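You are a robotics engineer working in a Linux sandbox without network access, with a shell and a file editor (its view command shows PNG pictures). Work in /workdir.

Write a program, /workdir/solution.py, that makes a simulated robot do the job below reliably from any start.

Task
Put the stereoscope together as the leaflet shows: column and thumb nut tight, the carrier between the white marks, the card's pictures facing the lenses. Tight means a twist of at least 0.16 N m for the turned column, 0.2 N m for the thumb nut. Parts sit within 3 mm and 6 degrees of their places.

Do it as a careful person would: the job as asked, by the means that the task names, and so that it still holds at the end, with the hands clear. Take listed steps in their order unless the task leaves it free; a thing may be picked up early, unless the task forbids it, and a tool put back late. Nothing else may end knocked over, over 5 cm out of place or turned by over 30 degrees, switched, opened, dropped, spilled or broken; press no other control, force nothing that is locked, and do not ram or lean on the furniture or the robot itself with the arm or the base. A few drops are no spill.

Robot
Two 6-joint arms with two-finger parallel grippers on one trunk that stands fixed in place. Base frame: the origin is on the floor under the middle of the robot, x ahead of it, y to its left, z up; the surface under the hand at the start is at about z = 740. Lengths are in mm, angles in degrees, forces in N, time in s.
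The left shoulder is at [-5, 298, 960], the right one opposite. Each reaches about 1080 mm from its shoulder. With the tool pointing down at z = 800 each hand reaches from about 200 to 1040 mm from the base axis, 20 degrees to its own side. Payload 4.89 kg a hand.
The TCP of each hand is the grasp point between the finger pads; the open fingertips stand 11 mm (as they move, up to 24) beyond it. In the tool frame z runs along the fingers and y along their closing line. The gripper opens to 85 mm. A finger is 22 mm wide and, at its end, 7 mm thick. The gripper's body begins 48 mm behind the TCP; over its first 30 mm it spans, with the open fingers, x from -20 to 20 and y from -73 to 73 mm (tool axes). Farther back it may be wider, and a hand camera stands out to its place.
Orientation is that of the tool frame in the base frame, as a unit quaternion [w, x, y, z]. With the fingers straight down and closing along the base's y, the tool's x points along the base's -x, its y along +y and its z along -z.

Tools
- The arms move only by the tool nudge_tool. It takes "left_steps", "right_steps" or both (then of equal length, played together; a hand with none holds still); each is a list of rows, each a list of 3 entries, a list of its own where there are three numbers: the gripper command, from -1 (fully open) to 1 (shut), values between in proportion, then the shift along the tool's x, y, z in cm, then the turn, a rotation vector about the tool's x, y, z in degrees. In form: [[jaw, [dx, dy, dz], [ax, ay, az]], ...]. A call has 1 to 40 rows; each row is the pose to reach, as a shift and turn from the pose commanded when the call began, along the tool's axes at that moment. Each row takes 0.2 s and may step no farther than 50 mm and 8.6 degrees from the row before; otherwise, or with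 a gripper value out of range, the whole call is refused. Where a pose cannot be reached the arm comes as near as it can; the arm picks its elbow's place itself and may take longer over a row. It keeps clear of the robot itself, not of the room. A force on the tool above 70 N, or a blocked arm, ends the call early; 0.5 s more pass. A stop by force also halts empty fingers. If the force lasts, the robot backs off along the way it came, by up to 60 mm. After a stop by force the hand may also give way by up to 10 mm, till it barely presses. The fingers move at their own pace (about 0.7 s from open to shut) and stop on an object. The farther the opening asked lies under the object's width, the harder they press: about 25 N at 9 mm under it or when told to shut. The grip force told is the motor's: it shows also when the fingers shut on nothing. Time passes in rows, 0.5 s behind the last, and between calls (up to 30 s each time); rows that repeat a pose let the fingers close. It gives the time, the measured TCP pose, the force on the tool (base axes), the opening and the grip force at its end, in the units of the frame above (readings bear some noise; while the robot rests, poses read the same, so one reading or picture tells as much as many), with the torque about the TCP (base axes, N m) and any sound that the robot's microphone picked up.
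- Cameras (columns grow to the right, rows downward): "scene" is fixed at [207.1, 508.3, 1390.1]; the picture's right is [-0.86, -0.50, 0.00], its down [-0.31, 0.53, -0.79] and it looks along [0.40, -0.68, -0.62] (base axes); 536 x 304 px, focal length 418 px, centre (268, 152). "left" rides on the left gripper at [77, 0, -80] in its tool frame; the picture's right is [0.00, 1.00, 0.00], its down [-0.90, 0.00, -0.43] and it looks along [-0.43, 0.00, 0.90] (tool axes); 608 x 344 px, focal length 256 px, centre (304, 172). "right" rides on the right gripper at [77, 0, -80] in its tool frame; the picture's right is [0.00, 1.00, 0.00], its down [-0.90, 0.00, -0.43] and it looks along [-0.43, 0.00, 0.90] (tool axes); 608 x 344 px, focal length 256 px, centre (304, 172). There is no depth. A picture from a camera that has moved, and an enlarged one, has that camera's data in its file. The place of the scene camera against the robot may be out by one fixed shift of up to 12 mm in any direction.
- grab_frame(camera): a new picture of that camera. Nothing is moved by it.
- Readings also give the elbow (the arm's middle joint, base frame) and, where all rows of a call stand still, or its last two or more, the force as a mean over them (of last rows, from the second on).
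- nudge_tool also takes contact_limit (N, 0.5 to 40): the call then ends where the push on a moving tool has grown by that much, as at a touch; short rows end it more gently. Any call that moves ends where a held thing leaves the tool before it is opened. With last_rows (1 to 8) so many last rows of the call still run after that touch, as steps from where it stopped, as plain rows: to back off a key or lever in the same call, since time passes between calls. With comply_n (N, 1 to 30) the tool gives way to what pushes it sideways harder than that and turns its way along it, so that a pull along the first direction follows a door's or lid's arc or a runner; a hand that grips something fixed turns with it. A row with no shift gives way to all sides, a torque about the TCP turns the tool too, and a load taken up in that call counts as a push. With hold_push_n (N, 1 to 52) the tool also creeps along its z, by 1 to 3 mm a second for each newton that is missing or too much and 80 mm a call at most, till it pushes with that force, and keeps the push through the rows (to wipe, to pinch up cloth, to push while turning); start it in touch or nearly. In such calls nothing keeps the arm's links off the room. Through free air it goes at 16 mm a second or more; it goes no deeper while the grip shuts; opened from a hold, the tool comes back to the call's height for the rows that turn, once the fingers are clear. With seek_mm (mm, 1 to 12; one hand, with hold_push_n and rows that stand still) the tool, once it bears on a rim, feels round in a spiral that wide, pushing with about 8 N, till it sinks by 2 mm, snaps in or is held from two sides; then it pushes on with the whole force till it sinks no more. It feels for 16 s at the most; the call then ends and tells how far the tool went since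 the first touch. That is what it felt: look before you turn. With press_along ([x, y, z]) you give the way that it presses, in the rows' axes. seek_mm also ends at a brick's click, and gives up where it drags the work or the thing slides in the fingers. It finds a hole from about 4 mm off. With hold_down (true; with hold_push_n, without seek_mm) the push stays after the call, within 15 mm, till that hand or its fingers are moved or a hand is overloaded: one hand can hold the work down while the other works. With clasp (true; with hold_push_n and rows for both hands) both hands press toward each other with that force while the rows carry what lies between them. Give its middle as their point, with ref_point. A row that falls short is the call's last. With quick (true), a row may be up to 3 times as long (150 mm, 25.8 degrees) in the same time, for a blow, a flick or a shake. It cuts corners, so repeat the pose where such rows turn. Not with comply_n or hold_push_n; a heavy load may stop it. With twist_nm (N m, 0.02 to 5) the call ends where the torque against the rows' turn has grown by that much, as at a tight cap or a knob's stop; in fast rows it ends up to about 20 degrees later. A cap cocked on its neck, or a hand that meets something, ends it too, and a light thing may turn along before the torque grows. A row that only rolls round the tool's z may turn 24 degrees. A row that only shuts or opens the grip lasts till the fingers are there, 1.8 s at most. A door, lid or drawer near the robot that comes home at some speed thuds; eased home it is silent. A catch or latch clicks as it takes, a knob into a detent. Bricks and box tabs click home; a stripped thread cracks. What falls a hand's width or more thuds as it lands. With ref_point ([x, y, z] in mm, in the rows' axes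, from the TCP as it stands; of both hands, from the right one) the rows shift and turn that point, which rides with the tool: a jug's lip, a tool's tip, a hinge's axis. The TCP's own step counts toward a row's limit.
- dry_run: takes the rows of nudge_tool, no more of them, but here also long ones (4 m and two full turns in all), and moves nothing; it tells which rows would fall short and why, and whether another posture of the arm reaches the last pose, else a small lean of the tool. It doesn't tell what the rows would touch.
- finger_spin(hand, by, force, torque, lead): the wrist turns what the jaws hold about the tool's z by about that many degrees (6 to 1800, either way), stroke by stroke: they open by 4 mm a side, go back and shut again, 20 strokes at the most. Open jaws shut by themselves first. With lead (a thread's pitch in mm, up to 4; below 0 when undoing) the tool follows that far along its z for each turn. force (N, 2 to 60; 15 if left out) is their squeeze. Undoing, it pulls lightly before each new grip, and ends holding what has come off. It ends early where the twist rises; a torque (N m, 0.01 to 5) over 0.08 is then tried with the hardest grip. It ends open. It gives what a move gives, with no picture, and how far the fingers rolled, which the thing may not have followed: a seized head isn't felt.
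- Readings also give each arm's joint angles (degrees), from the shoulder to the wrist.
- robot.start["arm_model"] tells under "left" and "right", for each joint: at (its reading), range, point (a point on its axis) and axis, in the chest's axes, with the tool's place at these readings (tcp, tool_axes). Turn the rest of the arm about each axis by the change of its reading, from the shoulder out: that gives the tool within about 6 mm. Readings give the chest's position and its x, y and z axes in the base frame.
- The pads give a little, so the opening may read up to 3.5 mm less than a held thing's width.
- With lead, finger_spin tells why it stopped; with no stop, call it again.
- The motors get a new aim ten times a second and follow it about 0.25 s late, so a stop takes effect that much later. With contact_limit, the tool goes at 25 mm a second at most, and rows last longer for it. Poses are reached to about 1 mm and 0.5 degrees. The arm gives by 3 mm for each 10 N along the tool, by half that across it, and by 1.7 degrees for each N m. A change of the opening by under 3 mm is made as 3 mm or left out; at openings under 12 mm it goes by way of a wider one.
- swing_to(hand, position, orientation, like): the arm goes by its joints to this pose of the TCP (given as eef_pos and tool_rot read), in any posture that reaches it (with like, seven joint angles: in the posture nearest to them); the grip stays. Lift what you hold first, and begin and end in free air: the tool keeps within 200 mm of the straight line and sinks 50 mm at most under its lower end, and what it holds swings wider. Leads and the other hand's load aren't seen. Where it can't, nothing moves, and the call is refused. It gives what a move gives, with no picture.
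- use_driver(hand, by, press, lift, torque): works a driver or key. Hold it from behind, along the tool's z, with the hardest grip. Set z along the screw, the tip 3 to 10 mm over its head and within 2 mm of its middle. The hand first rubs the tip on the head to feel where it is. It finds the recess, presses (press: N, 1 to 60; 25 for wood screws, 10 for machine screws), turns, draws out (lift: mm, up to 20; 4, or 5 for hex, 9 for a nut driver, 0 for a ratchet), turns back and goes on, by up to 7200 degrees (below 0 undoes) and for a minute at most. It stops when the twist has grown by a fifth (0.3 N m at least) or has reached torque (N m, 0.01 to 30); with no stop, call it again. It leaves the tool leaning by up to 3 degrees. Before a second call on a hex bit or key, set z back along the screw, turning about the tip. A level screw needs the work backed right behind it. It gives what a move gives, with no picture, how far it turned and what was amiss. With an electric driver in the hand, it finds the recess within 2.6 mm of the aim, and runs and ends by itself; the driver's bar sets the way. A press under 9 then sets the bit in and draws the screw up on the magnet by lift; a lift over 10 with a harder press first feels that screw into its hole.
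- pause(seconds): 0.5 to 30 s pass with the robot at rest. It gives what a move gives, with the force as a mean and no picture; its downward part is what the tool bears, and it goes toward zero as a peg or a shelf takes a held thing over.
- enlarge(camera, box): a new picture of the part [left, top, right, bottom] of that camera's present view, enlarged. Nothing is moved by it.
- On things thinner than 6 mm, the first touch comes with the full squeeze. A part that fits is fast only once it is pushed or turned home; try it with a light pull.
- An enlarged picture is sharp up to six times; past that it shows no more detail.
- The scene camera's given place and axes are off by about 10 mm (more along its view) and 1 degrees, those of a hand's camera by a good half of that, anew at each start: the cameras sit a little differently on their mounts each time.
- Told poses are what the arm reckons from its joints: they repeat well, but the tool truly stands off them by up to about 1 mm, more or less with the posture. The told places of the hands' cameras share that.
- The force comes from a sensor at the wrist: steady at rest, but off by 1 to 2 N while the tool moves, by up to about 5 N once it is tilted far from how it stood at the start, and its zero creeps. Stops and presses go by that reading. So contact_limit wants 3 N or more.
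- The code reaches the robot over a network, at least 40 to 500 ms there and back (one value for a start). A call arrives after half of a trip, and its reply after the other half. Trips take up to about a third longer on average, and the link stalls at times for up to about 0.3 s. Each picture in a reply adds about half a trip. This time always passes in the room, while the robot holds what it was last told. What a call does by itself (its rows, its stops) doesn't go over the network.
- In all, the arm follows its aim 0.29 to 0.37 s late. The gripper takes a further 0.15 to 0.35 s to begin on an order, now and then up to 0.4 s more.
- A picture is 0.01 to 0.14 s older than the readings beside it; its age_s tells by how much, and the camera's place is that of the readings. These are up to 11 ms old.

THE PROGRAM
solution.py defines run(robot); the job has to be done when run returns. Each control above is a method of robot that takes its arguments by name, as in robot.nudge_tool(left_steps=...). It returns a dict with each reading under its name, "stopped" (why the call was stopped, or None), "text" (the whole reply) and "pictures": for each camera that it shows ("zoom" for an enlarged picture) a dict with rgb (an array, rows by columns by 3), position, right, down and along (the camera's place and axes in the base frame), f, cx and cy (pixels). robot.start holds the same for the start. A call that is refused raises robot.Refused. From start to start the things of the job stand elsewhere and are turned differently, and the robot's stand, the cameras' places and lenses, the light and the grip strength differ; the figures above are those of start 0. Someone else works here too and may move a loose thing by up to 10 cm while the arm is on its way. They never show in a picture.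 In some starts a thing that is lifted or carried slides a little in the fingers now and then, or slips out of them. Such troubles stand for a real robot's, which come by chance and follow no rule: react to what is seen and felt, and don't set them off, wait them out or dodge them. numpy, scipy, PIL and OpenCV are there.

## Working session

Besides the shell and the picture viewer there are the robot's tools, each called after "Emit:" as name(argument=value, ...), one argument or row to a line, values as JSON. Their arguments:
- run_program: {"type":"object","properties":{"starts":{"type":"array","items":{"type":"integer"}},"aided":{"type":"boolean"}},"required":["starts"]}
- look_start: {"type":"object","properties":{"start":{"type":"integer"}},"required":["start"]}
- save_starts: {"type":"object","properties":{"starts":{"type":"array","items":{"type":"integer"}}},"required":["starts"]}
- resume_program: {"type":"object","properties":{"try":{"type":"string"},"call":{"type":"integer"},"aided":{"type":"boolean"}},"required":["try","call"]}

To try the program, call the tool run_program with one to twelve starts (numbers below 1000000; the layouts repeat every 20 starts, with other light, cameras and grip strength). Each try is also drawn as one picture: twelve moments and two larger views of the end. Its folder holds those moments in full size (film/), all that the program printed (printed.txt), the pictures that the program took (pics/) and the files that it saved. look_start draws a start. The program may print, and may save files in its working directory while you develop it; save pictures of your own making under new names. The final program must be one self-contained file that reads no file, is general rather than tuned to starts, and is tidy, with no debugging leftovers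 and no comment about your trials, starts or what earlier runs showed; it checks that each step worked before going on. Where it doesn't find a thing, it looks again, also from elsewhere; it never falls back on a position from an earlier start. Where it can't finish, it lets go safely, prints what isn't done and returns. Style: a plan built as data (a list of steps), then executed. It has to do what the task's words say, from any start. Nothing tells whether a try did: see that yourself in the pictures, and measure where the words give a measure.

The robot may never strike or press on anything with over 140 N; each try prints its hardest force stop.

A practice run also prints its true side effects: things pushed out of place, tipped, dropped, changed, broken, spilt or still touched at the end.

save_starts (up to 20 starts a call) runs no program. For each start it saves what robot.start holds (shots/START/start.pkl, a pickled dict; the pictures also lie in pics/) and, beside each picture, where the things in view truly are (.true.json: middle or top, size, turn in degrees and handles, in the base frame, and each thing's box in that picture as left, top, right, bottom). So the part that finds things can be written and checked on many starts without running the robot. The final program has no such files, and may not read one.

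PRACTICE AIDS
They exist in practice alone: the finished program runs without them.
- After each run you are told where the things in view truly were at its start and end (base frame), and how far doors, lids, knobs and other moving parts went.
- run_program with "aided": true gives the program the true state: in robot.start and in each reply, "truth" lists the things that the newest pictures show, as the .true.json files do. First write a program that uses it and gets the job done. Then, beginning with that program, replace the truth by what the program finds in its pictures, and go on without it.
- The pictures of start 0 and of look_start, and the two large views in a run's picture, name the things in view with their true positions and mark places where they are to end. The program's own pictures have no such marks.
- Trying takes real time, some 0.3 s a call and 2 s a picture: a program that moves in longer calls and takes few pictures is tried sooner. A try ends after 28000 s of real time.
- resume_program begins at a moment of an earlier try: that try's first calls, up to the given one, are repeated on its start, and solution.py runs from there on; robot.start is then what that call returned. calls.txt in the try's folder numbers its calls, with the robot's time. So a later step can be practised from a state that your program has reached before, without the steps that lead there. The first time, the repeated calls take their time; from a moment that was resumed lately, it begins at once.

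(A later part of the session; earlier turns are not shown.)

```bash
cd /workdir; wc -l dev/src/*.py; cat dev/src/10_geom.py dev/src/15_parts.py
```

```text
   264 dev/src/10_geom.py
   185 dev/src/15_parts.py
   269 dev/src/20_vision.py
   266 dev/src/25_hand.py
   201 dev/src/30_search.py
   252 dev/src/40_room.py
   285 dev/src/50_bench.py
   353 dev/src/60_job.py
  2075 total
"""Assembles the stereoscope as its leaflet shows. Lengths are in mm, angles in degrees, poses 4 x 4 matrices."""
import collections
import contextlib
import copy
import functools
import itertools
from dataclasses import dataclass, field, replace

import cv2
import numpy as np
from scipy import ndimage
from scipy.linalg import block_diag
from scipy.spatial import ConvexHull
from scipy.spatial.distance import cdist
from scipy.spatial.transform import Rotation

# ----------------------------------------------------------------------------------------------------------------
# Poses
# ----------------------------------------------------------------------------------------------------------------

TABLE = 740.0
UP = np.array([0.0, 0.0, 1.0])
inv = np.linalg.inv
norm = np.linalg.norm


def frame(position=(0, 0, 0), axes=np.eye(3)):
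    pose = np.eye(4)
    pose[:3, :3], pose[:3, 3] = axes, position
    return pose


def shift(x=0.0, y=0.0, z=0.0):
    return frame((x, y, z))


def turn(x=0.0, y=0.0, z=0.0):
    return frame(axes=Rotation.from_rotvec([x, y, z], degrees=True).as_matrix())


def from_vector(v):
    """The pose of a shift and a rotation vector."""
    return shift(*v[:3]) @ turn(*v[3:])


def to_vector(pose):
    return np.r_[pose[:3, 3], Rotation.from_matrix(pose[:3, :3]).as_rotvec(degrees=True)]


def apply(pose, points):
    return np.asarray(points, float) @ pose[:3, :3].T + pose[:3, 3]


def unit(v):
    return v / np.maximum(norm(v, axis=-1, keepdims=True), 1e-9)


def angle(a, b):
    return float(np.degrees(np.arccos(np.clip(unit(a) @ unit(b), -1, 1))))


def heading(v):
    return float(np.degrees(np.arctan2(v[1], v[0])))


def raised(pose, height):
    return shift(z=height) @ pose


def levelled(pose, z):
    return shift(*pose[:2, 3], z) @ turn(z=heading(pose[:3, 0]))


def apart(a, b):
    """The distance between two poses as seen from above."""
    return norm(a[:2, 3] - b[:2, 3])


def gap(a, b):
    """The distance and the angle between two poses."""
    v = to_vector(inv(a) @ b)
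    return norm(v[:3]), norm(v[3:])


def between(a, b, step=45.0, swing=8.0):
    """Evenly spaced poses on the straight way from a (left out) to b."""
    v = to_vector(inv(a) @ b)
    count = int(max(1, np.ceil(norm(v[:3]) / step), np.ceil(norm(v[3:]) / swing)))
    return [a @ from_vector(v * i / count) for i in range(1, count + 1)]


# ----------------------------------------------------------------------------------------------------------------
# Shapes
# ----------------------------------------------------------------------------------------------------------------

class Piece:
    """A convex solid of one material."""

    def __init__(self, points, material, bevel=0.0):
        points = np.array(points, float)
        hull = ConvexHull(points)
        self.material, self.bevel = material, bevel
        self.points = points[hull.vertices]
        self.planes = hull.equations[np.unique(np.round(hull.equations, 3) + 0.0, axis=0, return_index=True)[1]]
        self.triangles, self.normals = points[hull.simplices], hull.equations[:, :3]
        self.edges = [(*points[np.delete(hull.simplices[i], k)], self.normals[i], self.normals[j])
                      for i, neighbours in enumerate(hull.neighbors) for k, j in enumerate(neighbours)
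                      if j > i and self.normals[i] @ self.normals[j] < 0.99999]
        self.low, self.high = self.points.min(0), self.points.max(0)
        self.middle = (self.low + self.high) / 2
        self.radius = norm(self.points - self.middle, axis=1).max()

    def distance(self, points):
        """A lower bound of the distance from the solid; below zero inside."""
        return (points @ self.planes[:, :3].T + self.planes[:, 3]).max(-1)

    def hides(self, points, eye):
        """Which of the points the solid hides from the eye."""
        at_points = points @ self.planes[:, :3].T + self.planes[:, 3]
        at_eye = self.planes[:, :3] @ eye + self.planes[:, 3]
        with np.errstate(divide='ignore', invalid='ignore'):
            crossing = at_points / (at_points - at_eye)
        enter = np.where(at_points > 0, np.where(at_eye > 0, 2.0, crossing), 0.0).max(1)
        leave = np.where((at_points <= 0) & (at_eye > 0), crossing, 1.0).min(1)
        return enter < leave


def box(x, y, z, material, bevel=0.0):
    """A box from its three ranges; a single number stands for a range from minus that to plus that."""
    return Piece(list(itertools.product(*[(-r, r) if np.isscalar(r) else r for r in (x, y, z)])), material, bevel)


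def circle(radius, z, x=0.0, y=0.0, sides=32):
    a = (np.arange(sides) + 0.5) * 2 * np.pi / sides
    return np.c_[x + radius * np.cos(a), y + radius * np.sin(a), np.full(sides, z)]


def lathe(profile, material, x=0.0, y=0.0, sides=32):
    """A turned solid from (radius, height) pairs."""
    return Piece(np.vstack([circle(r, z, x, y, sides) for r, z in profile]), material)


def painted(points, normal, closed=False):
    """The edges of a line that is drawn on a face."""
    points, normal = np.array(points, float), np.array(normal, float)
    return [(a, b, normal, normal) for a, b in zip(points, np.roll(points, -1, 0))][:None if closed else -1]


class Shape:
    """Convex pieces, with points spread along their edges and over their skin."""

    def __init__(self, pieces, lines=(), spacing=1.5):
        self.pieces = pieces
        self.corners = np.vstack([p.points for p in pieces])
        self.low, self.high = self.corners.min(0), self.corners.max(0)
        self.middle, self.radius = (self.low + self.high) / 2, norm(self.high - self.low) / 2
        self._spread_edges(lines, spacing)
        self._spread_skin(2 * spacing)
        self.sparse = np.vstack([self.corners[::1 + len(self.corners) // 120], self.skin[::1 + len(self.skin) // 150]])

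    def distance(self, points, without=None):
        return np.min([p.distance(points) for p in self.pieces if p is not without] + [np.full(len(points), 1e3)], 0)

    def _spread_edges(self, lines, spacing):
        rows = []
        for piece in [None] + self.pieces:
            found = []
            for a, b, left, right in (piece.edges if piece else lines):
                count = int(max(1, round(norm(b - a) / spacing)))
                sharp = not piece or left @ right < 0.85
                found += [np.r_[a + (b - a) * (i + 0.5) / count, unit(b - a), left, right, sharp,
                                piece.bevel if piece and sharp else 0.0] for i in range(count)]
            found = np.array(found).reshape(-1, 14)
            if piece:
                at, left, right = found[:, :3], found[:, 6:9], found[:, 9:12]
                for probe in (2 * left - right, 2 * right - left, left + right):
                    found[self.distance(at + 0.2 * probe, piece) < 0, 12] = -1
            rows.append(found[found[:, 12] >= 0])
        rows = np.vstack(rows)
        self.at, self.along, self.left, self.right = np.split(rows[:, :12], 4, 1)
        self.sharp, self.bevel = rows[:, 12] > 0, rows[:, 13]

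    def _spread_skin(self, spacing):
        chance = np.random.default_rng(0)
        skin, normals, materials = [], [], []
        for piece in self.pieces:
            t = piece.triangles
            area = norm(np.cross(t[:, 1] - t[:, 0], t[:, 2] - t[:, 0]), axis=1) / 2
            picks = chance.choice(len(t), int(area.sum() / spacing ** 2) + 4, p=area / area.sum())
            points = np.einsum('nk,nkd->nd', chance.dirichlet([1, 1, 1], len(picks)), t[picks])
            bare = self.distance(points + 0.2 * piece.normals[picks], piece) > 0
            skin.append(points[bare])
            normals.append(piece.normals[picks][bare])
            materials += [piece.material] * int(bare.sum())
        self.skin, self.skin_normals, self.skin_materials = np.vstack(skin), np.vstack(normals), np.array(materials)

    def hides(self, points, eye):
        covered = np.zeros(len(points), bool)
        rays = eye - points
        lengths = np.maximum((rays ** 2).sum(1), 1e-9)

        def passing(thing):
            offsets = thing.middle - points
            nearest = np.clip((offsets * rays).sum(1) / lengths, 0, 1)
            return ((offsets - nearest[:, None] * rays) ** 2).sum(1) < thing.radius ** 2

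        for piece in self.pieces if passing(self).any() else ():
            near = ~covered & passing(piece)
            if near.any():
                covered[near] = piece.hides(points[near], eye)
        return covered

    def outline(self, eye):
        """The edge points that show from the eye: their places, directions, numbers, and which lie on a contour."""
        sight = unit(eye - self.at)
        left, right = (self.left * sight).sum(1), (self.right * sight).sum(1)
        contour = left * right < 0
        index = np.flatnonzero(contour | (self.sharp & (left > 0.08) & (right > 0.08)))
        outward = unit(self.left[index] + self.right[index])
        index, outward = (a[~self.hides(self.at[index] + 0.25 * outward, eye)] for a in (index, outward))
        across = unit(np.cross(self.along[index], sight[index]))
        across *= np.sign((across * outward).sum(1))[:, None]
        rounded = np.where(contour[index, None], across, outward) - self.left[index] - self.right[index]
        return self.at[index] + self.bevel[index, None] * rounded, self.along[index], index, contour[index]


@dataclass(eq=False)
class Body:
    """A shape at a pose."""
    shape: Shape
    pose: np.ndarray
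    kind: str = ''

    @property
    def middle(self):
        return apply(self.pose, self.shape.middle)

    def balls(self, pose=None):
        """Points all over the body, at its own pose or another, as balls of no size."""
        points = apply(self.pose if pose is None else pose, self.shape.sparse)
        return np.c_[points, np.zeros(len(points))]

    def clearance(self, balls):
        """The least distance from balls (rows of x, y, z, radius), as far as it is under 40 mm."""
        points, radii, least = apply(inv(self.pose), balls[:, :3]), balls[:, 3], 40.0
        near = norm(np.clip(points, self.shape.low, self.shape.high) - points, axis=1) - radii < least
        points, radii = points[near], radii[near]
        for piece in self.shape.pieces if len(points) else ():
            boxed = norm(np.clip(points, piece.low, piece.high) - points, axis=1) - radii
            near = boxed < least
            if near.any():
                least = min(least, np.maximum(piece.distance(points[near]) - radii[near], boxed[near]).min())
        return least


def hidden(points, eye, screens):
    """Which of the points the bodies hide from the eye."""
    covered = np.zeros(len(points), bool)
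    for body in screens:
        back = inv(body.pose)
        covered |= body.shape.hides(apply(back, points), apply(back, eye))
    return covered


# ----------------------------------------------------------------------------------------------------------------
# The parts. Each has its origin in the middle of its underside, z up and x along the rail, from the hood to the card.
# ----------------------------------------------------------------------------------------------------------------

SIDES = (-1, 1)
HOOD_X, BOARD_X, FIN_X, CARRIER_X = -118.0, -85.0, -53.0, 100.0
PINS = [(x, side * 9.0) for x in (HOOD_X, BOARD_X) for side in SIDES] + [(FIN_X + side * 10, 0) for side in SIDES]
LENS_Y = 31.0


def mirrored(low, high):
    return [(low, high), (-high, -low)]


def oval(x, half_width, half_height):
    a = np.arange(40) * 2 * np.pi / 40
    c, s = np.cos(a).round(9), np.sin(a).round(9)
    return np.c_[np.full(40, x), half_width * np.sign(c) * abs(c) ** 0.55, 37 + half_height * np.sign(s) * abs(s) ** 0.55]


def make_shapes():
    foot = Shape([lathe([(59.5, 0), (59.5, 11), (51, 16), (21, 24)], 'iron', sides=48),
                  lathe([(19, 24), (18, 26)], 'iron'),
                  lathe([(4, 26), (4, 37), (3.2, 38)], 'steel', sides=16)], spacing=2.0)
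    column = Shape([lathe([(18.3, 0), (18.3, 7), (13, 13)], 'wood'),
                    lathe([(13, 13), (13, 16), (16, 29), (16, 51), (10.7, 78)], 'wood'),
                    lathe([(10.7, 78), (15, 86), (15, 94)], 'wood'),
                    lathe([(3.8, 94), (3.8, 117), (3, 118)], 'brass', sides=16)])
    marks = [line for x in (79, 81, 119, 121) for line in painted([(x, -15, 12), (x, 15, 12)], UP)]
    rail = Shape([box((-140, 160), 16, (0, 12), 'wood', 0.5)]
                 + [lathe([(2.3, 12), (2.3, 19), (1.3, 22)], 'brass', x, y, 12) for x, y in PINS],
                 marks + painted(circle(4.5, 12, sides=16), UP, True), spacing=2.0)
    nut = Shape([lathe([(13.3, 3), (13.3, 13), (12.5, 14)], 'brass'), lathe([(9, 0), (9, 3)], 'brass')],
                painted(circle(4.2, 14, sides=16), UP, True))
    hood = Shape([Piece(np.vstack([oval(x, 61, 24.5) for x in (-17.5, 23.5)]), 'tin'),
                  Piece(np.vstack([oval(x, 61, 24.5) for x in (-23.5, -17.5)]), 'felt'),
                  box(20, 20, (0, 13), 'wood', 0.5)], spacing=2.0)
    board = Shape([box(10.5, 60, (0, 12), 'wood', 0.5), box(7, 60, (12, 20), 'wood', 0.5),
                   box(7, 13.5, (20, 74), 'wood', 0.5)]
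                  + [box(7, y, (20, 74), 'wood', 0.5) for y in mirrored(48.5, 60)]
                  + [box(x, y, (20, 74), 'wood', 0.3) for x in mirrored(3.5, 7)
                     for y in mirrored(13.5, 17.5) + mirrored(44.5, 48.5)])
    window = [circle(12.8, 0, sides=24)[:, [2, 0, 1]] + (side * 3, 0, 19) for side in SIDES]
    lens = Shape([box(3, 17, (0, 66), 'brass', 0.5)],
                 [line for ring, side in zip(window, SIDES) for line in painted(ring, (side, 0, 0), True)])
    lens.skin_materials[(abs(lens.skin[:, 0]) > 2.9) & (norm(lens.skin[:, 1:] - (0, 19), axis=1) < 12.8)] = 'glass'
    arch = [(side * (7 + 12 * np.cos(a)), y, 48 + 12 * np.sin(a))
            for side in SIDES for y in (-3, 3) for a in np.linspace(0, np.pi / 2, 7)]
    fin = Shape([box(19, 9, (0, 12), 'wood', 0.5),
                 Piece(arch + list(itertools.product((-19, 19), (-3, 3), [12])), 'wood', 0.5)])
    clip = [(1.5, 24), (4.4, 24), (4.4, 58), (4, 58), (1.5, 50)]
    carrier = Shape([box(11, 96, (12, 24), 'wood', 0.8)]
                    + [box(19, y, (0, 12), 'wood', 0.8) for y in mirrored(17, 24)]
                    + [Piece([(side * x, y, z) for x, z in clip for y in ys], 'brass')
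                       for side in SIDES for ys in mirrored(79.5, 85.5)]
                    + [box(4, y, (24, 46), 'brass') for y in mirrored(91, 94)], spacing=2.0)
    card = Shape([box(0.8, 89, (0, 89), 'pasteboard')], spacing=2.5)
    holder = Shape([box(52, 98, (0, 16), 'beech')], spacing=3.0)
    leaflet = Shape([Piece([(x, side * 210, z) for side in SIDES for x, z in ((0, 0), (153, 265), (193, 0))], 'paper')],
                    spacing=8.0)
    return dict(leaflet=leaflet, foot=foot, column=column, rail=rail, nut=nut, hood=hood, board=board,
                lens=lens, fin=fin, carrier=carrier, card=card, holder=holder)


SHAPES = make_shapes()

# The hues of each material against those of the table, and how much they vary.
COLOURS = dict(wood=((0.32, 0.21, -0.75), (0.12, 0.12, 0.5)), brass=((0.24, 0.70, -0.6), (0.12, 0.22, 0.5)),
               beech=((0.21, 0.31, -0.25), (0.07, 0.10, 0.4)), iron=((0.05, 0.06, -0.75), (0.08, 0.10, 0.35)),
               tin=((0.04, 0.04, 0.3), (0.07, 0.10, 0.6)), felt=((0.50, 0.03, -0.3), (0.18, 0.12, 0.6)),
               paper=((0.06, 0.06, 0.35), (0.08, 0.10, 0.4)), pasteboard=((0.14, 0.28, -0.2), (0.2, 0.25, 0.5)))


@dataclass(frozen=True)
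class Hold:
    """A way to grip a part: a point of it, the closing line, the width there and how far the tips go past the point.

    A leaning hand is set back sideways by aside, so that the lower corners of its pads take a part that lies flat.
    """
    point: tuple
    closing: tuple
    width: float
    reach: float
    cost: float = 0.0
    leans: tuple = (0, 12, -12, 24, -24, 36, -36)
    fitting: bool = True
    aside: float = 0.0

    @property
    def approach(self):
        """The opening with which the fingers come and go."""
        return round(max(self.width + 14, 20))

    def tool(self, lean, flip):
        """The tool's pose in the part's frame, leaning about the closing line."""
        y = np.array(self.closing, float) * flip
        z = Rotation.from_rotvec(np.array(self.closing, float) * lean, degrees=True).apply(-UP)
        offset = z * (self.reach - fingertip(self.width)) - np.cross(self.closing, z) * self.aside * np.sign(lean)
        return frame(self.point + offset, np.c_[np.cross(y, z), y, z])


def turning(point, closing, width, reach, aside=0.0, leans=(30, 38, 45, 52, 60, 75, 90)):
    """A hold with which a part that has fallen over can be moved, and turned by a quarter about the closing line."""
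    return Hold(point, closing, width, reach, 1.0, tuple(side * lean for lean in leans for side in SIDES), False, aside)


X, Y = (1, 0, 0), (0, 1, 0)
HOLDS = dict(
    column=[Hold((0, 0, 75), Y, 30, 18, leans=(0,)), turning((0, 0, 42), Y, 32, 8, leans=(0, 15, 30, 45, 52, 60, 75, 90))],
    rail=[Hold((x, 0, 8), Y, 32, reach, abs(x - 12) / 60 + (5.5 - reach) / 10)
          for x in (12, 35, -15, 60) for reach in (5.5, 3, 0.5)],
    nut=[Hold((0, 0, 9), Y, 26.5, 5.5, leans=(0,)), turning((0, 0, 8), Y, 26.5, 3, -4, (0, 15, 30, 38, 45, 52, 90)),
         turning((0, 0, 6), Y, 26.5, 3, 4, (128, 135, 142, 150, 180))],
    hood=[Hold((0, 0, 60), X, 47, reach, (26 - reach) / 60) for reach in (26, 14)],
    board=[Hold((0, 0, 69), X, 14, reach, (5 - reach) / 5) for reach in (5, 3, 1)]
    + [turning((0, 0, 44), Y, 35, 5.5, 5.5)],
    lens=[Hold((0, 0, 60), X, 6, reach, (11 - reach) / 30) for reach in (11, 4, 2, 0)]
    + [turning((0, 0, 33), Y, 34, 1.5, 9)],
    fin=[Hold((0, 0, 46), Y, 6, reach, (12 - reach) / 30) for reach in (12, 4)]
    + [turning((0, 0, 24), X, 38, 4.5, 6), turning((0, 0, 36), Y, 6, 6)],
    carrier=[Hold((0, y, 19), X, 22, reach, abs(y) / 60 + (4.5 - reach) / 5)
             for y, reach in ((0, 4.5), (0, 2), (42, 4.5), (-42, 4.5))]
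    + [turning((0, side * 86.75, 44), Y, 14.5, 4, 5, (46, 50, 54, 58, 62, 90, 108)) for side in SIDES],
    card=[Hold((0, y, 78), X, 1.6, 10, abs(y) / 60) for y in (0, 30, -30)])
TURNS = dict(column=12, nut=12, foot=12, board=2, lens=2, fin=2, carrier=2, holder=2)
SLOTS = dict(lens=[(-35, 45, 6), (-35, -45, 6)], card=[(35, 0, 6)])
FALLS = dict(column=[X], nut=[X, UP], rail=[Y, (0, -1, 0), UP], hood=[X, (-1, 0, 0), UP], board=[X], lens=[X], fin=[Y, X],
             carrier=[X], card=[X])


def likenesses(kind):
    """The turns about its upright axis that leave a part looking the same."""
    count = TURNS.get(kind, 1)
    return [turn(z=360 * i / count) for i in range(count)]


@dataclass(frozen=True)
class Step:
    """A step of the leaflet: a part goes down by depth onto its base, where it then sits at seat.

    Twist is the torque that it is to be tightened to; berth is how far along the rail it keeps off on its way there.
    """
    part: str
    base: str
    seat: tuple
    depth: float
    twist: float = 0.0
    berth: float = 0.0

    @property
    def rise(self):
        """How far above its seat or its resting place the part is clear of it."""
        return max(self.depth + 14, 30)

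    @property
    def slack(self):
        """How far above its seat the part may seem to stop when it has gone in."""
        return self.depth - 2 if self.twist else min(self.depth / 2, 7)


PLAN = [Step('column', 'foot', (0, 0, 26), 12, twist=0.16),
        Step('rail', 'column', (0, 0, 94), 24),
        Step('nut', 'column', (0, 0, 106), 12, twist=0.2),
        Step('hood', 'rail', (HOOD_X, 0, 12), 10),
        Step('board', 'rail', (BOARD_X, 0, 12), 10, berth=6),
        Step('lens 1', 'board', (0, LENS_Y, 20), 54),
        Step('lens 2', 'board', (0, -LENS_Y, 20), 54),
        Step('fin', 'rail', (FIN_X, 0, 12), 10, berth=5),
        Step('carrier', 'rail', (CARRIER_X, 0, 0), 12),
        Step('card', 'carrier', (0, 0, 24), 34)]
STEPS = {step.part: step for step in PLAN}
PITCH = 1.25


def seat_height(name):
    return seat_height(STEPS[name].base) + STEPS[name].seat[2] if name in STEPS else TABLE


def seat_of(step, bodies, bearing):
    """The pose that a step's part is to have; what can turn about the column's axis gets the given bearing."""
    seat = levelled(bodies[step.base].pose @ shift(*step.seat), seat_height(step.part))
    return shift(*seat[:3, 3]) @ turn(z=bearing) if step.base in ('foot', 'column') else seat
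```

```bash
cd /workdir; cat dev/src/20_vision.py
```

```text
# ----------------------------------------------------------------------------------------------------------------
# Pictures, and fitting shapes to their edges
# ----------------------------------------------------------------------------------------------------------------

CAMERA = frame((77, 0, -80), np.array([[0, 1, 0], [-0.9026, 0, -0.4306], [-0.4306, 0, 0.9026]]).T)
CAMERA[:3, :3] = Rotation.from_matrix(CAMERA[:3, :3]).as_matrix()
DEGREE = np.pi / 180


class Mount:
    """How a hand camera truly sits against its told place, and the hues that the table has in its pictures."""
    SPREAD = np.array([5.0, 4.0, 8.0, 0.6, 0.6, 0.6])

    def __init__(self):
        self.pose, self.table = np.eye(4), np.zeros(3)


class View:
    """A picture of a hand camera; screens are the bodies that may hide something in it.

    Emphasis tells how much the edges count that run down the picture, and those that run across it.
    """

    def __init__(self, picture, tcp, mount, screens=()):
        self.rgb, self.mount, self.screens = picture['rgb'], mount, list(screens)
        self.emphasis = np.ones(2)
        axes = Rotation.from_matrix(np.c_[picture['right'], picture['down'], picture['along']]).as_matrix()
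        self.tool = frame(tcp, axes @ CAMERA[:3, :3].T)
        self.told = self.tool @ CAMERA
        self.f, self.centre = picture['f'], np.array([picture['cx'], picture['cy']]) - 0.5
        self.size = np.array(self.rgb.shape[1::-1])
        red, green, blue = np.moveaxis(self.rgb.astype(np.float32), 2, 0)
        self.tones = np.dstack([(red + green + blue) / 3, red - green, green - blue])

    @property
    def pose(self):
        return self.told @ self.mount.pose

    def from_tool(self, emphasis=(1, 1)):
        """The same view in the tool's frame, for things that ride with the tool."""
        view, back = copy.copy(self), inv(self.tool)
        view.told, view.tool, view.emphasis = CAMERA, np.eye(4), np.array(emphasis)
        view.screens = [replace(body, pose=back @ body.pose) for body in self.screens]
        return view

    def without(self, body):
        view = copy.copy(self)
        view.screens = [screen for screen in self.screens if screen is not body]
        return view

    def pixels(self, points):
        local = apply(inv(self.pose), points)
        return self.centre + self.f * local[..., :2] / np.maximum(local[..., 2:], 1e-3)

    def holds(self, pixels, margin=0):
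        return ((pixels >= margin) & (pixels <= self.size - 1 - margin)).all(-1)

    def hidden(self, points, owner=None):
        return hidden(points, self.pose[:3, 3], [body for body in self.screens if body is not owner])

    def worth(self):
        """For each pixel, how much it tells about the table: nothing where a finger is, little where it looks far."""
        columns, rows = np.meshgrid(*[np.arange(n) for n in self.size])
        rays = unit(np.dstack([columns - self.centre[0], rows - self.centre[1], np.full(rows.shape, self.f)]))
        worth = (np.maximum(0, -rays @ self.pose[2, :3]) ** 3).astype(np.float32)
        for piece in self.screens[-1].shape.pieces:
            corners = np.clip(self.pixels(apply(self.screens[-1].pose, piece.points)), -5000, 5000)
            cv2.fillConvexPoly(worth, cv2.convexHull(corners.astype(np.int32)), 0)
        return cv2.erode(worth, np.ones((7, 7)), borderValue=0)


def sample(image, pixels):
    flat = pixels.reshape(len(pixels), -1, 2).astype(np.float32)
    values = cv2.remap(image, flat[..., 0], flat[..., 1], cv2.INTER_LINEAR, borderMode=cv2.BORDER_REPLICATE)
    return values.reshape(pixels.shape[:-1] + image.shape[2:])


class Trace:
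    """The picture's edges across one body's outline in one view, and how the outline moves with the poses."""
    STEPS, PEAKS = 24, 4

    def __init__(self, view, body, reach):
        to_camera = inv(view.pose) @ body.pose
        at, along, index, contour = body.shape.outline(inv(to_camera)[:3, 3])
        local, tangent = apply(to_camera, at), along @ to_camera[:3, :3].T
        depth = np.maximum(local[:, 2:], 1e-3)
        pixels = view.centre + view.f * local[:, :2] / depth
        course = tangent[:, :2] - local[:, :2] / depth * tangent[:, 2:]
        keep = view.holds(pixels, 4) & (norm(course, axis=1) > 0.2)
        keep[keep] = ~view.hidden(apply(body.pose, at[keep]), body)
        self.count = int(keep.sum())
        if not self.count:
            return
        at, local, depth, course = at[keep], local[keep], depth[keep], course[keep]
        self.index, self.contour, self.pixels = index[keep], contour[keep], pixels[keep]
        self.weight = np.minimum(norm(course, axis=1), 1) * np.where(self.contour, 1.0, 0.5)
        self.scale = view.f / float(np.median(depth))
        course = unit(course)
        self.normal = np.c_[-course[:, 1], course[:, 0]]
        self.weight *= self.normal ** 2 @ view.emphasis
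        lever = np.c_[self.normal, -(self.normal * local[:, :2] / depth).sum(1)] * view.f / depth / self.scale
        self.by_mount = -np.c_[lever, np.cross(local, lever) * DEGREE]
        lever = lever @ to_camera[:3, :3]
        self.by_pose = np.c_[lever, np.cross(at, lever) * DEGREE]
        self._find_edges(view, course, reach)

    def _find_edges(self, view, course, reach):
        step = max(0.5, reach * self.scale / self.STEPS)
        steps = np.arange(-self.STEPS - 4, self.STEPS + 5) * step
        aside = np.array([-1, -0.5, 0, 0.5, 1]) * np.clip(0.7 * self.scale, 1.5, 5)
        tones = cv2.GaussianBlur(view.tones, (0, 0), step / 2) if step > 1 else view.tones
        grid = (self.pixels[:, None, None] + steps[:, None, None] * self.normal[:, None, None]
                + aside[:, None] * course[:, None, None])
        profile = sample(tones, grid).mean(2)
        width = max(1.0, 1.0 / step)
        slope = ndimage.gaussian_filter1d(profile, width, axis=1, order=1) * width * 2.5
        level = ndimage.uniform_filter1d(profile[..., 0], 9, axis=1) + 25
        strength = np.sqrt((slope ** 2) @ np.array([1.0, 2.0, 2.0])) / level
        before, middle, after = strength[:, 3:-5], strength[:, 4:-4], strength[:, 5:-3]
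        self.step = step / self.scale
        self.response = middle / (middle + 0.15)
        peaks = np.where((middle > before) & (middle >= after), middle, 0)
        best = np.argsort(-peaks, 1)[:, :self.PEAKS]
        before, middle, after, peaks = (np.take_along_axis(a, best, 1) for a in (before, middle, after, peaks))
        fine = np.clip(0.5 * (before - after) / np.minimum(before - 2 * middle + after, -1e-6), -0.5, 0.5)
        self.offsets = (best - self.STEPS + fine) * self.step
        self.strengths = peaks ** 2 / (peaks ** 2 + 0.12 ** 2)

    def match(self, moved, tolerance):
        """For an outline moved by so much: each point's distance from its edge, and how far to trust that."""
        misses = self.offsets - moved[:, None]
        likely = self.strengths * np.exp(-0.5 * (misses / tolerance) ** 2)
        total = likely.sum(1)
        return (likely * misses).sum(1) / (total + 1e-9), self.weight * np.minimum(total, 1)


def outer(spread, axes):
    """The stiffness that holds a pose within a spread, which is given along and about other axes than its own."""
    change = np.zeros((6, 6))
    change[:3, :3] = change[3:, 3:] = axes[:3, :3]
    change[:3, 3:] = np.cross(axes[:3, 3], axes[:3, :3].T).T * DEGREE
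    return change.T @ np.diag(1 / np.array(spread, float) ** 2) @ change


@dataclass
class Guess:
    """A body to be fitted to its views. It lies within spread of its present pose, along and about the given axes."""
    body: Body
    views: list
    spread: tuple
    axes: np.ndarray = None

    def __post_init__(self):
        self.pose = self.body.pose.copy()
        self.axes = frame(self.body.middle) if self.axes is None else self.axes
        self.stiffness = outer(self.spread, inv(self.axes) @ self.pose)

    def search(self, reach, swing, freedoms=(0, 1, 5)):
        """Moves the body to the best place on a grid of shifts and one turn, numbered as in spread."""
        traces = [t for t in (Trace(view, self.body, 1.6 * reach) for view in self.views) if t.count]
        shifts = np.linspace(-reach, reach, 21)
        swings = np.linspace(-swing, swing, 11) if swing else [0]
        combinations = list(itertools.product(*[shifts] * (len(freedoms) - 1), swings))
        grid = np.zeros((len(combinations), 6))
        grid[:, freedoms] = combinations
        axes = inv(self.body.pose) @ self.axes
        turns = grid[:, 3:] @ axes[:3, :3].T
        moves = np.c_[grid[:, :3] @ axes[:3, :3].T + np.cross(axes[:3, 3], turns) * DEGREE, turns]
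        scores = -1e-6 * (grid ** 2).sum(1)
        for t in traces:
            some = np.arange(0, t.count, 1 + t.count // 200)
            places = np.clip(np.rint(moves @ t.by_pose[some].T / t.step).astype(int) + t.STEPS, 0, 2 * t.STEPS)
            scores += t.response[some, places] @ t.weight[some] * t.count / len(some)
        self.body.pose = self.body.pose @ axes @ from_vector(grid[scores.argmax()]) @ inv(axes)


def fit(guesses, reaches=(3.0, 1.5, 1.0), mount=None):
    """Fits bodies, and a camera's mount if one is given, to the edges in their views.

    Returns for each body the share of its outline that lies on edges.
    """
    free = [g.body for g in guesses] + ([mount] if mount else [])
    priors = [g.pose for g in guesses] + ([np.eye(4)] if mount else [])
    stiffness = block_diag(*[g.stiffness for g in guesses], *([np.diag(mount.SPREAD ** -2)] if mount else []))
    for reach in reaches:
        traces = [(k, Trace(view, g.body, reach)) for k, g in enumerate(guesses) for view in g.views]
        traces = [(k, t) for k, t in traces if t.count]
        strain = np.concatenate([to_vector(inv(prior) @ thing.pose) for prior, thing in zip(priors, free)])
        change = np.zeros(len(strain))
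        for narrowing in (0.6, 0.45, 0.35, 0.25, 0.2, 0.2):
            matrix, pull = stiffness.copy(), -stiffness @ (strain + change)
            for k, t in traces:
                columns = np.r_[6 * k:6 * k + 6, 6 * len(guesses):len(strain)]
                slopes = np.c_[t.by_pose, t.by_mount] if mount else t.by_pose
                misses, trust = t.match(slopes @ change[columns], max(reach * narrowing, 0.7 / t.scale))
                weighed = slopes.T * trust / (0.6 ** 2 + (1.5 / t.scale) ** 2)
                matrix[np.ix_(columns, columns)] += weighed @ slopes
                pull[columns] += weighed @ misses
            change += np.linalg.solve(matrix, pull)
        for k, thing in enumerate(free):
            thing.pose = thing.pose @ from_vector(change[6 * k:6 * k + 6])
    return [edge_share(g.body, g.views) for g in guesses]


def edge_share(body, views):
    """The share of a body's visible outline that lies on edges of the pictures."""
    traces = [t for t in (Trace(view, body, 1.0) for view in views) if t.count]
    found = sum(t.match(np.zeros(t.count), max(0.5, 1.0 / t.scale))[1].sum() for t in traces)
    return float(found / (sum(t.weight.sum() for t in traces) + 5))


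def locate(body, views, spread, reach=6.0):
    """Fits a body that is expected within reach of its pose; returns the share of its outline that was found."""
    guess = Guess(body, views, spread)
    share, near = fit([guess], (2.0, 1.2, 0.8))[0], body.pose
    if reach > 3:
        looks_round = TURNS.get(body.kind, 1) > 2 and abs(body.pose[2, 2]) > 0.9
        guess.search(reach, 0 if looks_round else min(10.0, reach / body.shape.radius / DEGREE))
        farther = fit([guess], (2.0, 1.2, 0.8))[0] if max(gap(near, body.pose)) > 0.5 else 0.0
        if farther > share + 0.02:
            return farther
    body.pose = near
    return share


def hues(rgb):
    """Red over green, green over blue and brightness, as logarithms."""
    red, green, blue = np.moveaxis(np.log(np.asarray(rgb, float) + 8), -1, 0)
    return np.stack([red - green, green - blue, (red + green + blue) / 3], -1)


def skin_hues(body, some, view):
    """Which of some points of a body's skin the view shows, and their hues against the table's."""
    normals = body.shape.skin_normals[some] @ body.pose[:3, :3].T
    points, eye = apply(body.pose, body.shape.skin[some]) + 0.3 * normals, view.pose[:3, 3]
    pixels = view.pixels(points)
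    seen = view.holds(pixels) & ((unit(eye - points) * normals).sum(1) > 0.3)
    seen[seen] = ~(view.hidden(points[seen], body) | hidden(points[seen], eye, [body]))
    return seen, hues(sample(view.rgb, np.clip(pixels, 0, view.size))[seen]) - view.mount.table


def colour_share(body, views):
    """How well the views show a body's colours at its pose, from 0 to 1; each of its main materials counts alike."""
    some = np.random.default_rng(0).permutation(len(body.shape.skin))[:300]
    some = some[np.isin(body.shape.skin_materials[some], list(COLOURS))]
    materials = body.shape.skin_materials[some]
    means, spreads = np.array([COLOURS[material] for material in materials]).transpose(1, 0, 2)
    matches, counts = np.zeros(len(some)), np.zeros(len(some))
    for view in views:
        seen, found = skin_hues(body, some, view)
        matches[seen] += np.exp(-0.25 * (((found - means[seen]) / spreads[seen]) ** 2).sum(1))
        counts += seen
    groups = [materials == m for m in set(materials) if counts[materials == m].sum() > 0.08 * counts.sum()]
    return float(np.mean([matches[group].sum() / counts[group].sum() for group in groups])) if groups else 0.0


def facing(card, views):
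    """Which way the card's pictures face: above zero toward its -x, as they should, and zero if no face shows.

    The back is plain; the pictures have a light sky over a dark sea.
    """
    (x, y, z), votes = card.shape.skin.T, 0.0
    for view, side in itertools.product(views, SIDES):
        (low, sea), (high, sky) = (skin_hues(card, (x * side > 0.7) & (abs(y) < 75) & (abs(z - height) < 6), view)
                                   for height in (24, 47))
        shown = min(low.mean(), high.mean())
        if shown > 0.25:
            votes -= side * shown * np.clip((np.median(sky[:, 2]) - np.median(sea[:, 2])) / 0.38 - 1, -1, 1)
    return votes
```

```bash
cd /workdir; cat dev/src/25_hand.py
```

```text
# ----------------------------------------------------------------------------------------------------------------
# The gripper and the arm
# ----------------------------------------------------------------------------------------------------------------

WIDEST = 85.0
DOWN = turn(y=180)
STICKING = np.array([0.6, 0.6, 0.6, 0.3, 0.3, 0.4])


def fingertip(opening):
    """How far the fingertips stand beyond the TCP."""
    return 11 + 0.955 * (np.sqrt(57.15 ** 2 - (opening / 2 - 5.1) ** 2) - 43.2)


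def pad_shape(opening):
    half, tip = opening / 2 + 0.1, fingertip(opening)
    profile = [(10.85, tip - 37), (10.85, tip - 3), (9.95, tip - 0.9), (7.85, tip)]
    pads = [Piece([(a * x, side * y, z) for a in SIDES for y in (half, half + 6.8) for x, z in profile], 'pad')
            for side in SIDES]
    return Shape(pads, spacing=1.0)


@functools.cache
def finger_shape(opening):
    """The fingers and their links, as far as they block the camera's view."""
    half, tip = opening / 2, fingertip(opening)
    pieces = []
    for side in SIDES:
        pieces += [box(11.5, (side * (half - 0.3), side * (half + 8)), (tip - 38, tip + 0.7), 'pad'),
                   box(8.5, (side * (half + 7), side * (half + 15)), (tip - 38, tip - 4), 'pad'),
                   Piece([(a * x, side * y, z) for a in SIDES for x, y, z in (
                       (15, half, tip - 38), (15, half + 17, tip - 34), (15, half + 36, tip - 42),
                       (15, 76, -66), (20, half, tip - 44), (20, 5, -78))], 'pad')]
    return Shape(pieces, spacing=50)


def row_of_balls(a, b, radius, count):
    return np.c_[np.linspace(a, b, count), np.full(count, radius)]


@functools.cache
def hand_balls(opening):
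    """Balls (x, y, z, radius) in the tool frame that cover the gripper and its camera."""
    half, tip = opening / 2, fingertip(opening)
    knuckle = (half + 26, tip - 44)
    rows = [row_of_balls((x, half + y, tip - (1 if abs(x) < 9 else 2)), (x, half + y, tip - 36), 1, 11)
            for x in (-10, -7, -3.5, 0, 3.5, 7, 10) for y in (1, 6)]
    rows += [row_of_balls((x, half + 10, tip - 9), (x, half + 10, tip - 37), 4, 6) for x in (-3.5, 3.5)]
    rows += [row_of_balls((x, half + 8, tip - 43), (x, *knuckle), 7, 3) for x in (-8, 0, 8)]
    rows += [row_of_balls((x, *knuckle), (x, 60 + opening / 20, -64), 8, 5) for x in (-7, 7)]
    rows += [row_of_balls((x, half + 8, tip - 46), (x, 13, -75), 7, 5) for x in (-13, 0, 13)]
    rows += [[(0, 0, -63, 15), (0, 18, -63, 15), (0, 25, -85, 20), (0, 50, -78, 14), (-40, 12, -90, 20),
              (-40, 12, -110, 20), (90, 5, -92, 22), (62, 0, -110, 12), (0, 0, -135, 45), (0, 0, -175, 45)]]
    balls = np.vstack(rows)
    return np.vstack([balls, balls * (1, -1, 1, 1)])


def placed(pose, balls):
    return np.c_[apply(pose, balls[:, :3]), balls[:, 3]]


class Trouble(Exception):
    """A step did not go as it should."""


@dataclass
class Load:
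    """A part in a hand: where it came from, what the tool bore without it, its pose in the hand (grip),
    and how it last showed there in a picture (seen, share).
    """
    body: Body
    hold: Hold
    origin: np.ndarray
    free: float
    grip: np.ndarray
    seen: np.ndarray = None
    share: float = 0.0


class Link:
    """The robot and its newest readings."""

    def __init__(self, robot):
        self.robot, self.readings = robot, dict(robot.start)

    def call(self, control, **arguments):
        try:
            reply = getattr(self.robot, control)(**arguments)
        except self.robot.Refused as refusal:
            raise Trouble(f'{control} was refused: {refusal}') from refusal
        self.readings.update(reply)
        return reply


class Arm:
    """One arm with its gripper and its camera."""
    UPPER, FORE, SIDEWAYS, WRIST, TOOL = 425.0, 392.2, 134.0, 100.0, 242.0
    ROLL = 168.0

    def __init__(self, link, side):
        self.link, self.side, self.mount = link, side, Mount()
        self.mirror = np.array([1, -1 if side == 'left' else 1, 1])
        self.base = np.add(link.readings['chest position'], link.readings['arm_model'][side]['point'][0])
        self.aim, self.commanded = WIDEST, self.pose
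        self.load, self.pads = None, []
        view = self._view(link.readings['pictures'][side], [])
        self.mount.table, self.first_view = np.median(hues(view.rgb[view.worth() > 0.5]), 0), view

    @property
    def pose(self):
        w, x, y, z = self.link.readings[self.side + '_tool_rot']
        return frame(self.link.readings[self.side + '_eef_pos'], Rotation.from_quat([x, y, z, w]).as_matrix())

    @property
    def opening(self):
        return float(np.clip(self.link.readings[self.side + '_opening'], 0, WIDEST + 0.5))

    @property
    def twist(self):
        """The torque that works against a clockwise turn of a tool that points down."""
        return self.link.readings[self.side + '_ft_torque'][2]

    @property
    def cargo(self):
        """Points of what the hand holds, as balls in the tool frame."""
        return np.zeros((0, 4)) if self.load is None else self.load.body.balls(self.load.grip)

    @property
    def pinch(self):
        """In the tool frame: the middle of the pads, with z pointing the way that a held thing would slide."""
        return shift(z=fingertip(self.opening) - 6) @ turn(y=heading(-self.pose[2, [2, 0]]))

    def weigh(self):
        """The downward force on the tool at rest."""
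        return -self.link.call('pause', seconds=0.8)[self.side + '_mean force'][2]

    def holds(self):
        """Whether the fingers still stand apart as on their load."""
        return self.opening > max(0.9, self.load.hold.width - 8)

    def height_over(self, seat):
        if not self.holds():
            raise Trouble(f'the {self.load.body.kind} has slipped out of the fingers')
        return (self.pose @ self.load.grip)[2, 3] - seat[2, 3]

    def _wrist(self, position, z):
        """The wrist's middle, the normal of the arm's plane and the last link but one, as on a right arm."""
        z = z * self.mirror
        wrist = (position - self.base) * self.mirror - self.TOOL * z
        bearing = np.arctan2(wrist[1], wrist[0]) - np.arcsin(self.SIDEWAYS / max(norm(wrist[:2]), self.SIDEWAYS))
        inward = np.array([-np.sin(bearing), np.cos(bearing), 0])
        return wrist, inward, unit(np.cross(z, inward))

    def roll(self, pose):
        """The last joint's angle at a pose."""
        link = self._wrist(pose[:3, 3], pose[:3, 2])[2]
        x, z = pose[:3, 0] * self.mirror, pose[:3, 2] * self.mirror
        return float(np.degrees(np.arctan2(np.cross(-link, x) @ z, -link @ x)))

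    def rolled(self, position, z, roll):
        """The pose with that position, tool axis and angle of the last joint."""
        link = self._wrist(position, z)[2]
        x = -(link * np.cos(roll * DEGREE) + np.cross(z * self.mirror, link) * np.sin(roll * DEGREE)) * self.mirror
        return frame(position, np.c_[x, np.cross(z, x), z])

    def links(self, pose):
        """Balls that cover the arm at a pose, or None where the pose is beyond its joints."""
        wrist, inward, link = self._wrist(pose[:3, 3], pose[:3, 2])
        z, ahead = pose[:3, 2] * self.mirror, np.cross(inward, UP)
        joint = wrist - self.WRIST * link - (self.SIDEWAYS - 7) * inward
        along, span = joint @ ahead, np.hypot(joint @ ahead, joint[2])
        if not (240 < span < 806 and along > 130 and abs(z @ inward) < 0.94 and abs(self.roll(pose)) < self.ROLL):
            return None
        lean = np.arctan2(along, joint[2]) - np.arccos(
            (self.UPPER ** 2 + span ** 2 - self.FORE ** 2) / (2 * self.UPPER * span))
        elbow = self.UPPER * (np.sin(lean) * ahead + np.cos(lean) * UP) + 7 * inward
        if not -55 < heading((link @ ahead, link[2])) + heading((joint[2] - elbow[2], along - elbow @ ahead)) < 200:
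            return None
        balls = np.vstack([row_of_balls(138 * inward, elbow + 131 * inward, 60, 7),
                           row_of_balls(elbow, elbow + 65 * inward, 62, 2), row_of_balls(elbow, joint, 46, 8),
                           row_of_balls(joint - 8 * inward, joint + 127 * inward - 15 * link, 50, 4),
                           row_of_balls(wrist - 55 * link, wrist, 48, 2),
                           row_of_balls(wrist - 15 * z, wrist + 45 * z, 50, 2)])
        return np.c_[balls[:, :3] * self.mirror + self.base, balls[:, 3]]

    def bulk(self, pose):
        """Large balls round the arm and its hand, which the other arm keeps out of."""
        hand, links = placed(pose, np.array([(0, 0, -30, 80), (60, 0, -90, 60), (0, 0, -150, 50)])), self.links(pose)
        return hand if links is None else np.vstack([hand, links])

    def swing(self, a, b, step=44.0, swing=7.0):
        """Poses from a (left out) to b along a line, on which the last joint turns evenly."""
        rolls = self.roll(a), self.roll(b)
        rough = norm(b[:3, 3] - a[:3, 3]) / step, abs(rolls[1] - rolls[0]) / swing, gap(a, b)[1] / swing
        for count in itertools.count(int(max(1, *np.ceil(rough)))):
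            shares = np.arange(1, count + 1) / count
            poses = [self.rolled(a[:3, 3] + (b[:3, 3] - a[:3, 3]) * s, unit(a[:3, 2] + (b[:3, 2] - a[:3, 2]) * s),
                                 rolls[0] + (rolls[1] - rolls[0]) * s) for s in shares]
            if count > 150 or all(gap(p, q)[1] < swing + 1 for p, q in zip([a] + poses, poses)):
                return poses

    def play(self, poses, opening=None, **options):
        """Takes the tool through the poses, one to a row; returns the last reply."""
        self.aim = self.aim if opening is None else float(np.clip(opening, 0, WIDEST))
        poses = list(poses)
        while True:
            moves = [to_vector(inv(self.commanded) @ pose) for pose in poses[:40]]
            moves = list(itertools.takewhile(lambda v: norm(v[3:]) < 165, moves))
            reply = self.send(moves, **options)
            if not reply['stopped'] and 'hold_push_n' not in options:
                miss = to_vector(inv(poses[len(moves) - 1]) @ self.pose)
                self.commanded = self.pose @ inv(from_vector(np.clip(0.65 * miss, -STICKING, STICKING)))
            poses = poses[len(moves):]
            if reply['stopped'] or not poses:
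                return reply

    def send(self, moves, **options):
        """One call of rows, each a shift and a rotation vector from the commanded pose."""
        rows = [[1 - 2 * self.aim / WIDEST, (v[:3] / 10).tolist(), v[3:].tolist()] for v in np.array(moves, float)]
        reply = self.link.call('nudge_tool', **{self.side + '_steps': rows}, **options)
        sunk = 0 if reply['stopped'] else 0.45 * options.get('hold_push_n', 0)
        self.commanded = self.pose @ shift(z=sunk)
        return reply

    def move(self, poses, **options):
        """Plays the poses; it is an error if anything stops the tool on its way."""
        stopped = self.play(poses, **options)['stopped']
        if stopped:
            raise Trouble(f'the {self.side} arm was stopped ({stopped})')

    def settle(self, goal, point=np.eye(4)):
        """Corrects the pose until a point that rides with the tool is where the goal puts it."""
        for _ in range(2):
            distance, twist = gap(self.pose @ point, goal @ point)
            if distance < 0.5 and twist < 0.6:
                break
            self.move([shift(1.5, 1.5, 1.5) @ goal] * 2 + [goal] * 2)

    def set_fingers(self, opening):
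        self.aim, commanded = opening, self.commanded
        self.send([np.zeros(6)])
        self.commanded = commanded

    def picture(self, screens, points=None):
        """A new view, enlarged to the given points if there are any."""
        if points is None:
            picture = self.link.call('grab_frame', camera=self.side)['pictures'][self.side]
        else:
            picture = self.link.call('enlarge', camera=self.side, box=self._window(points))['pictures']['zoom']
        return self._view(picture, screens)

    def _view(self, picture, screens):
        view = View(picture, self.pose[:3, 3], self.mount, screens)
        view.screens.append(Body(finger_shape(round(self.opening)), view.tool))
        return view

    def _window(self, points):
        whole = self.link.robot.start['pictures'][self.side]
        size = np.array(whole['rgb'].shape[1::-1])
        local = apply(inv(self.pose @ CAMERA @ self.mount.pose), points)
        pixels = np.clip((whole['cx'], whole['cy']) + whole['f'] * local[:, :2] / np.maximum(local[:, 2:], 20), 0, size)
        half = size / 2 * np.clip(((np.ptp(pixels, axis=0) + 8) / size).max(), 1 / 6, 0.9)
        middle = np.clip((pixels.min(0) + pixels.max(0)) / 2, half, size - half)
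        return np.rint(np.r_[middle - half, middle + half]).astype(int).tolist()
```

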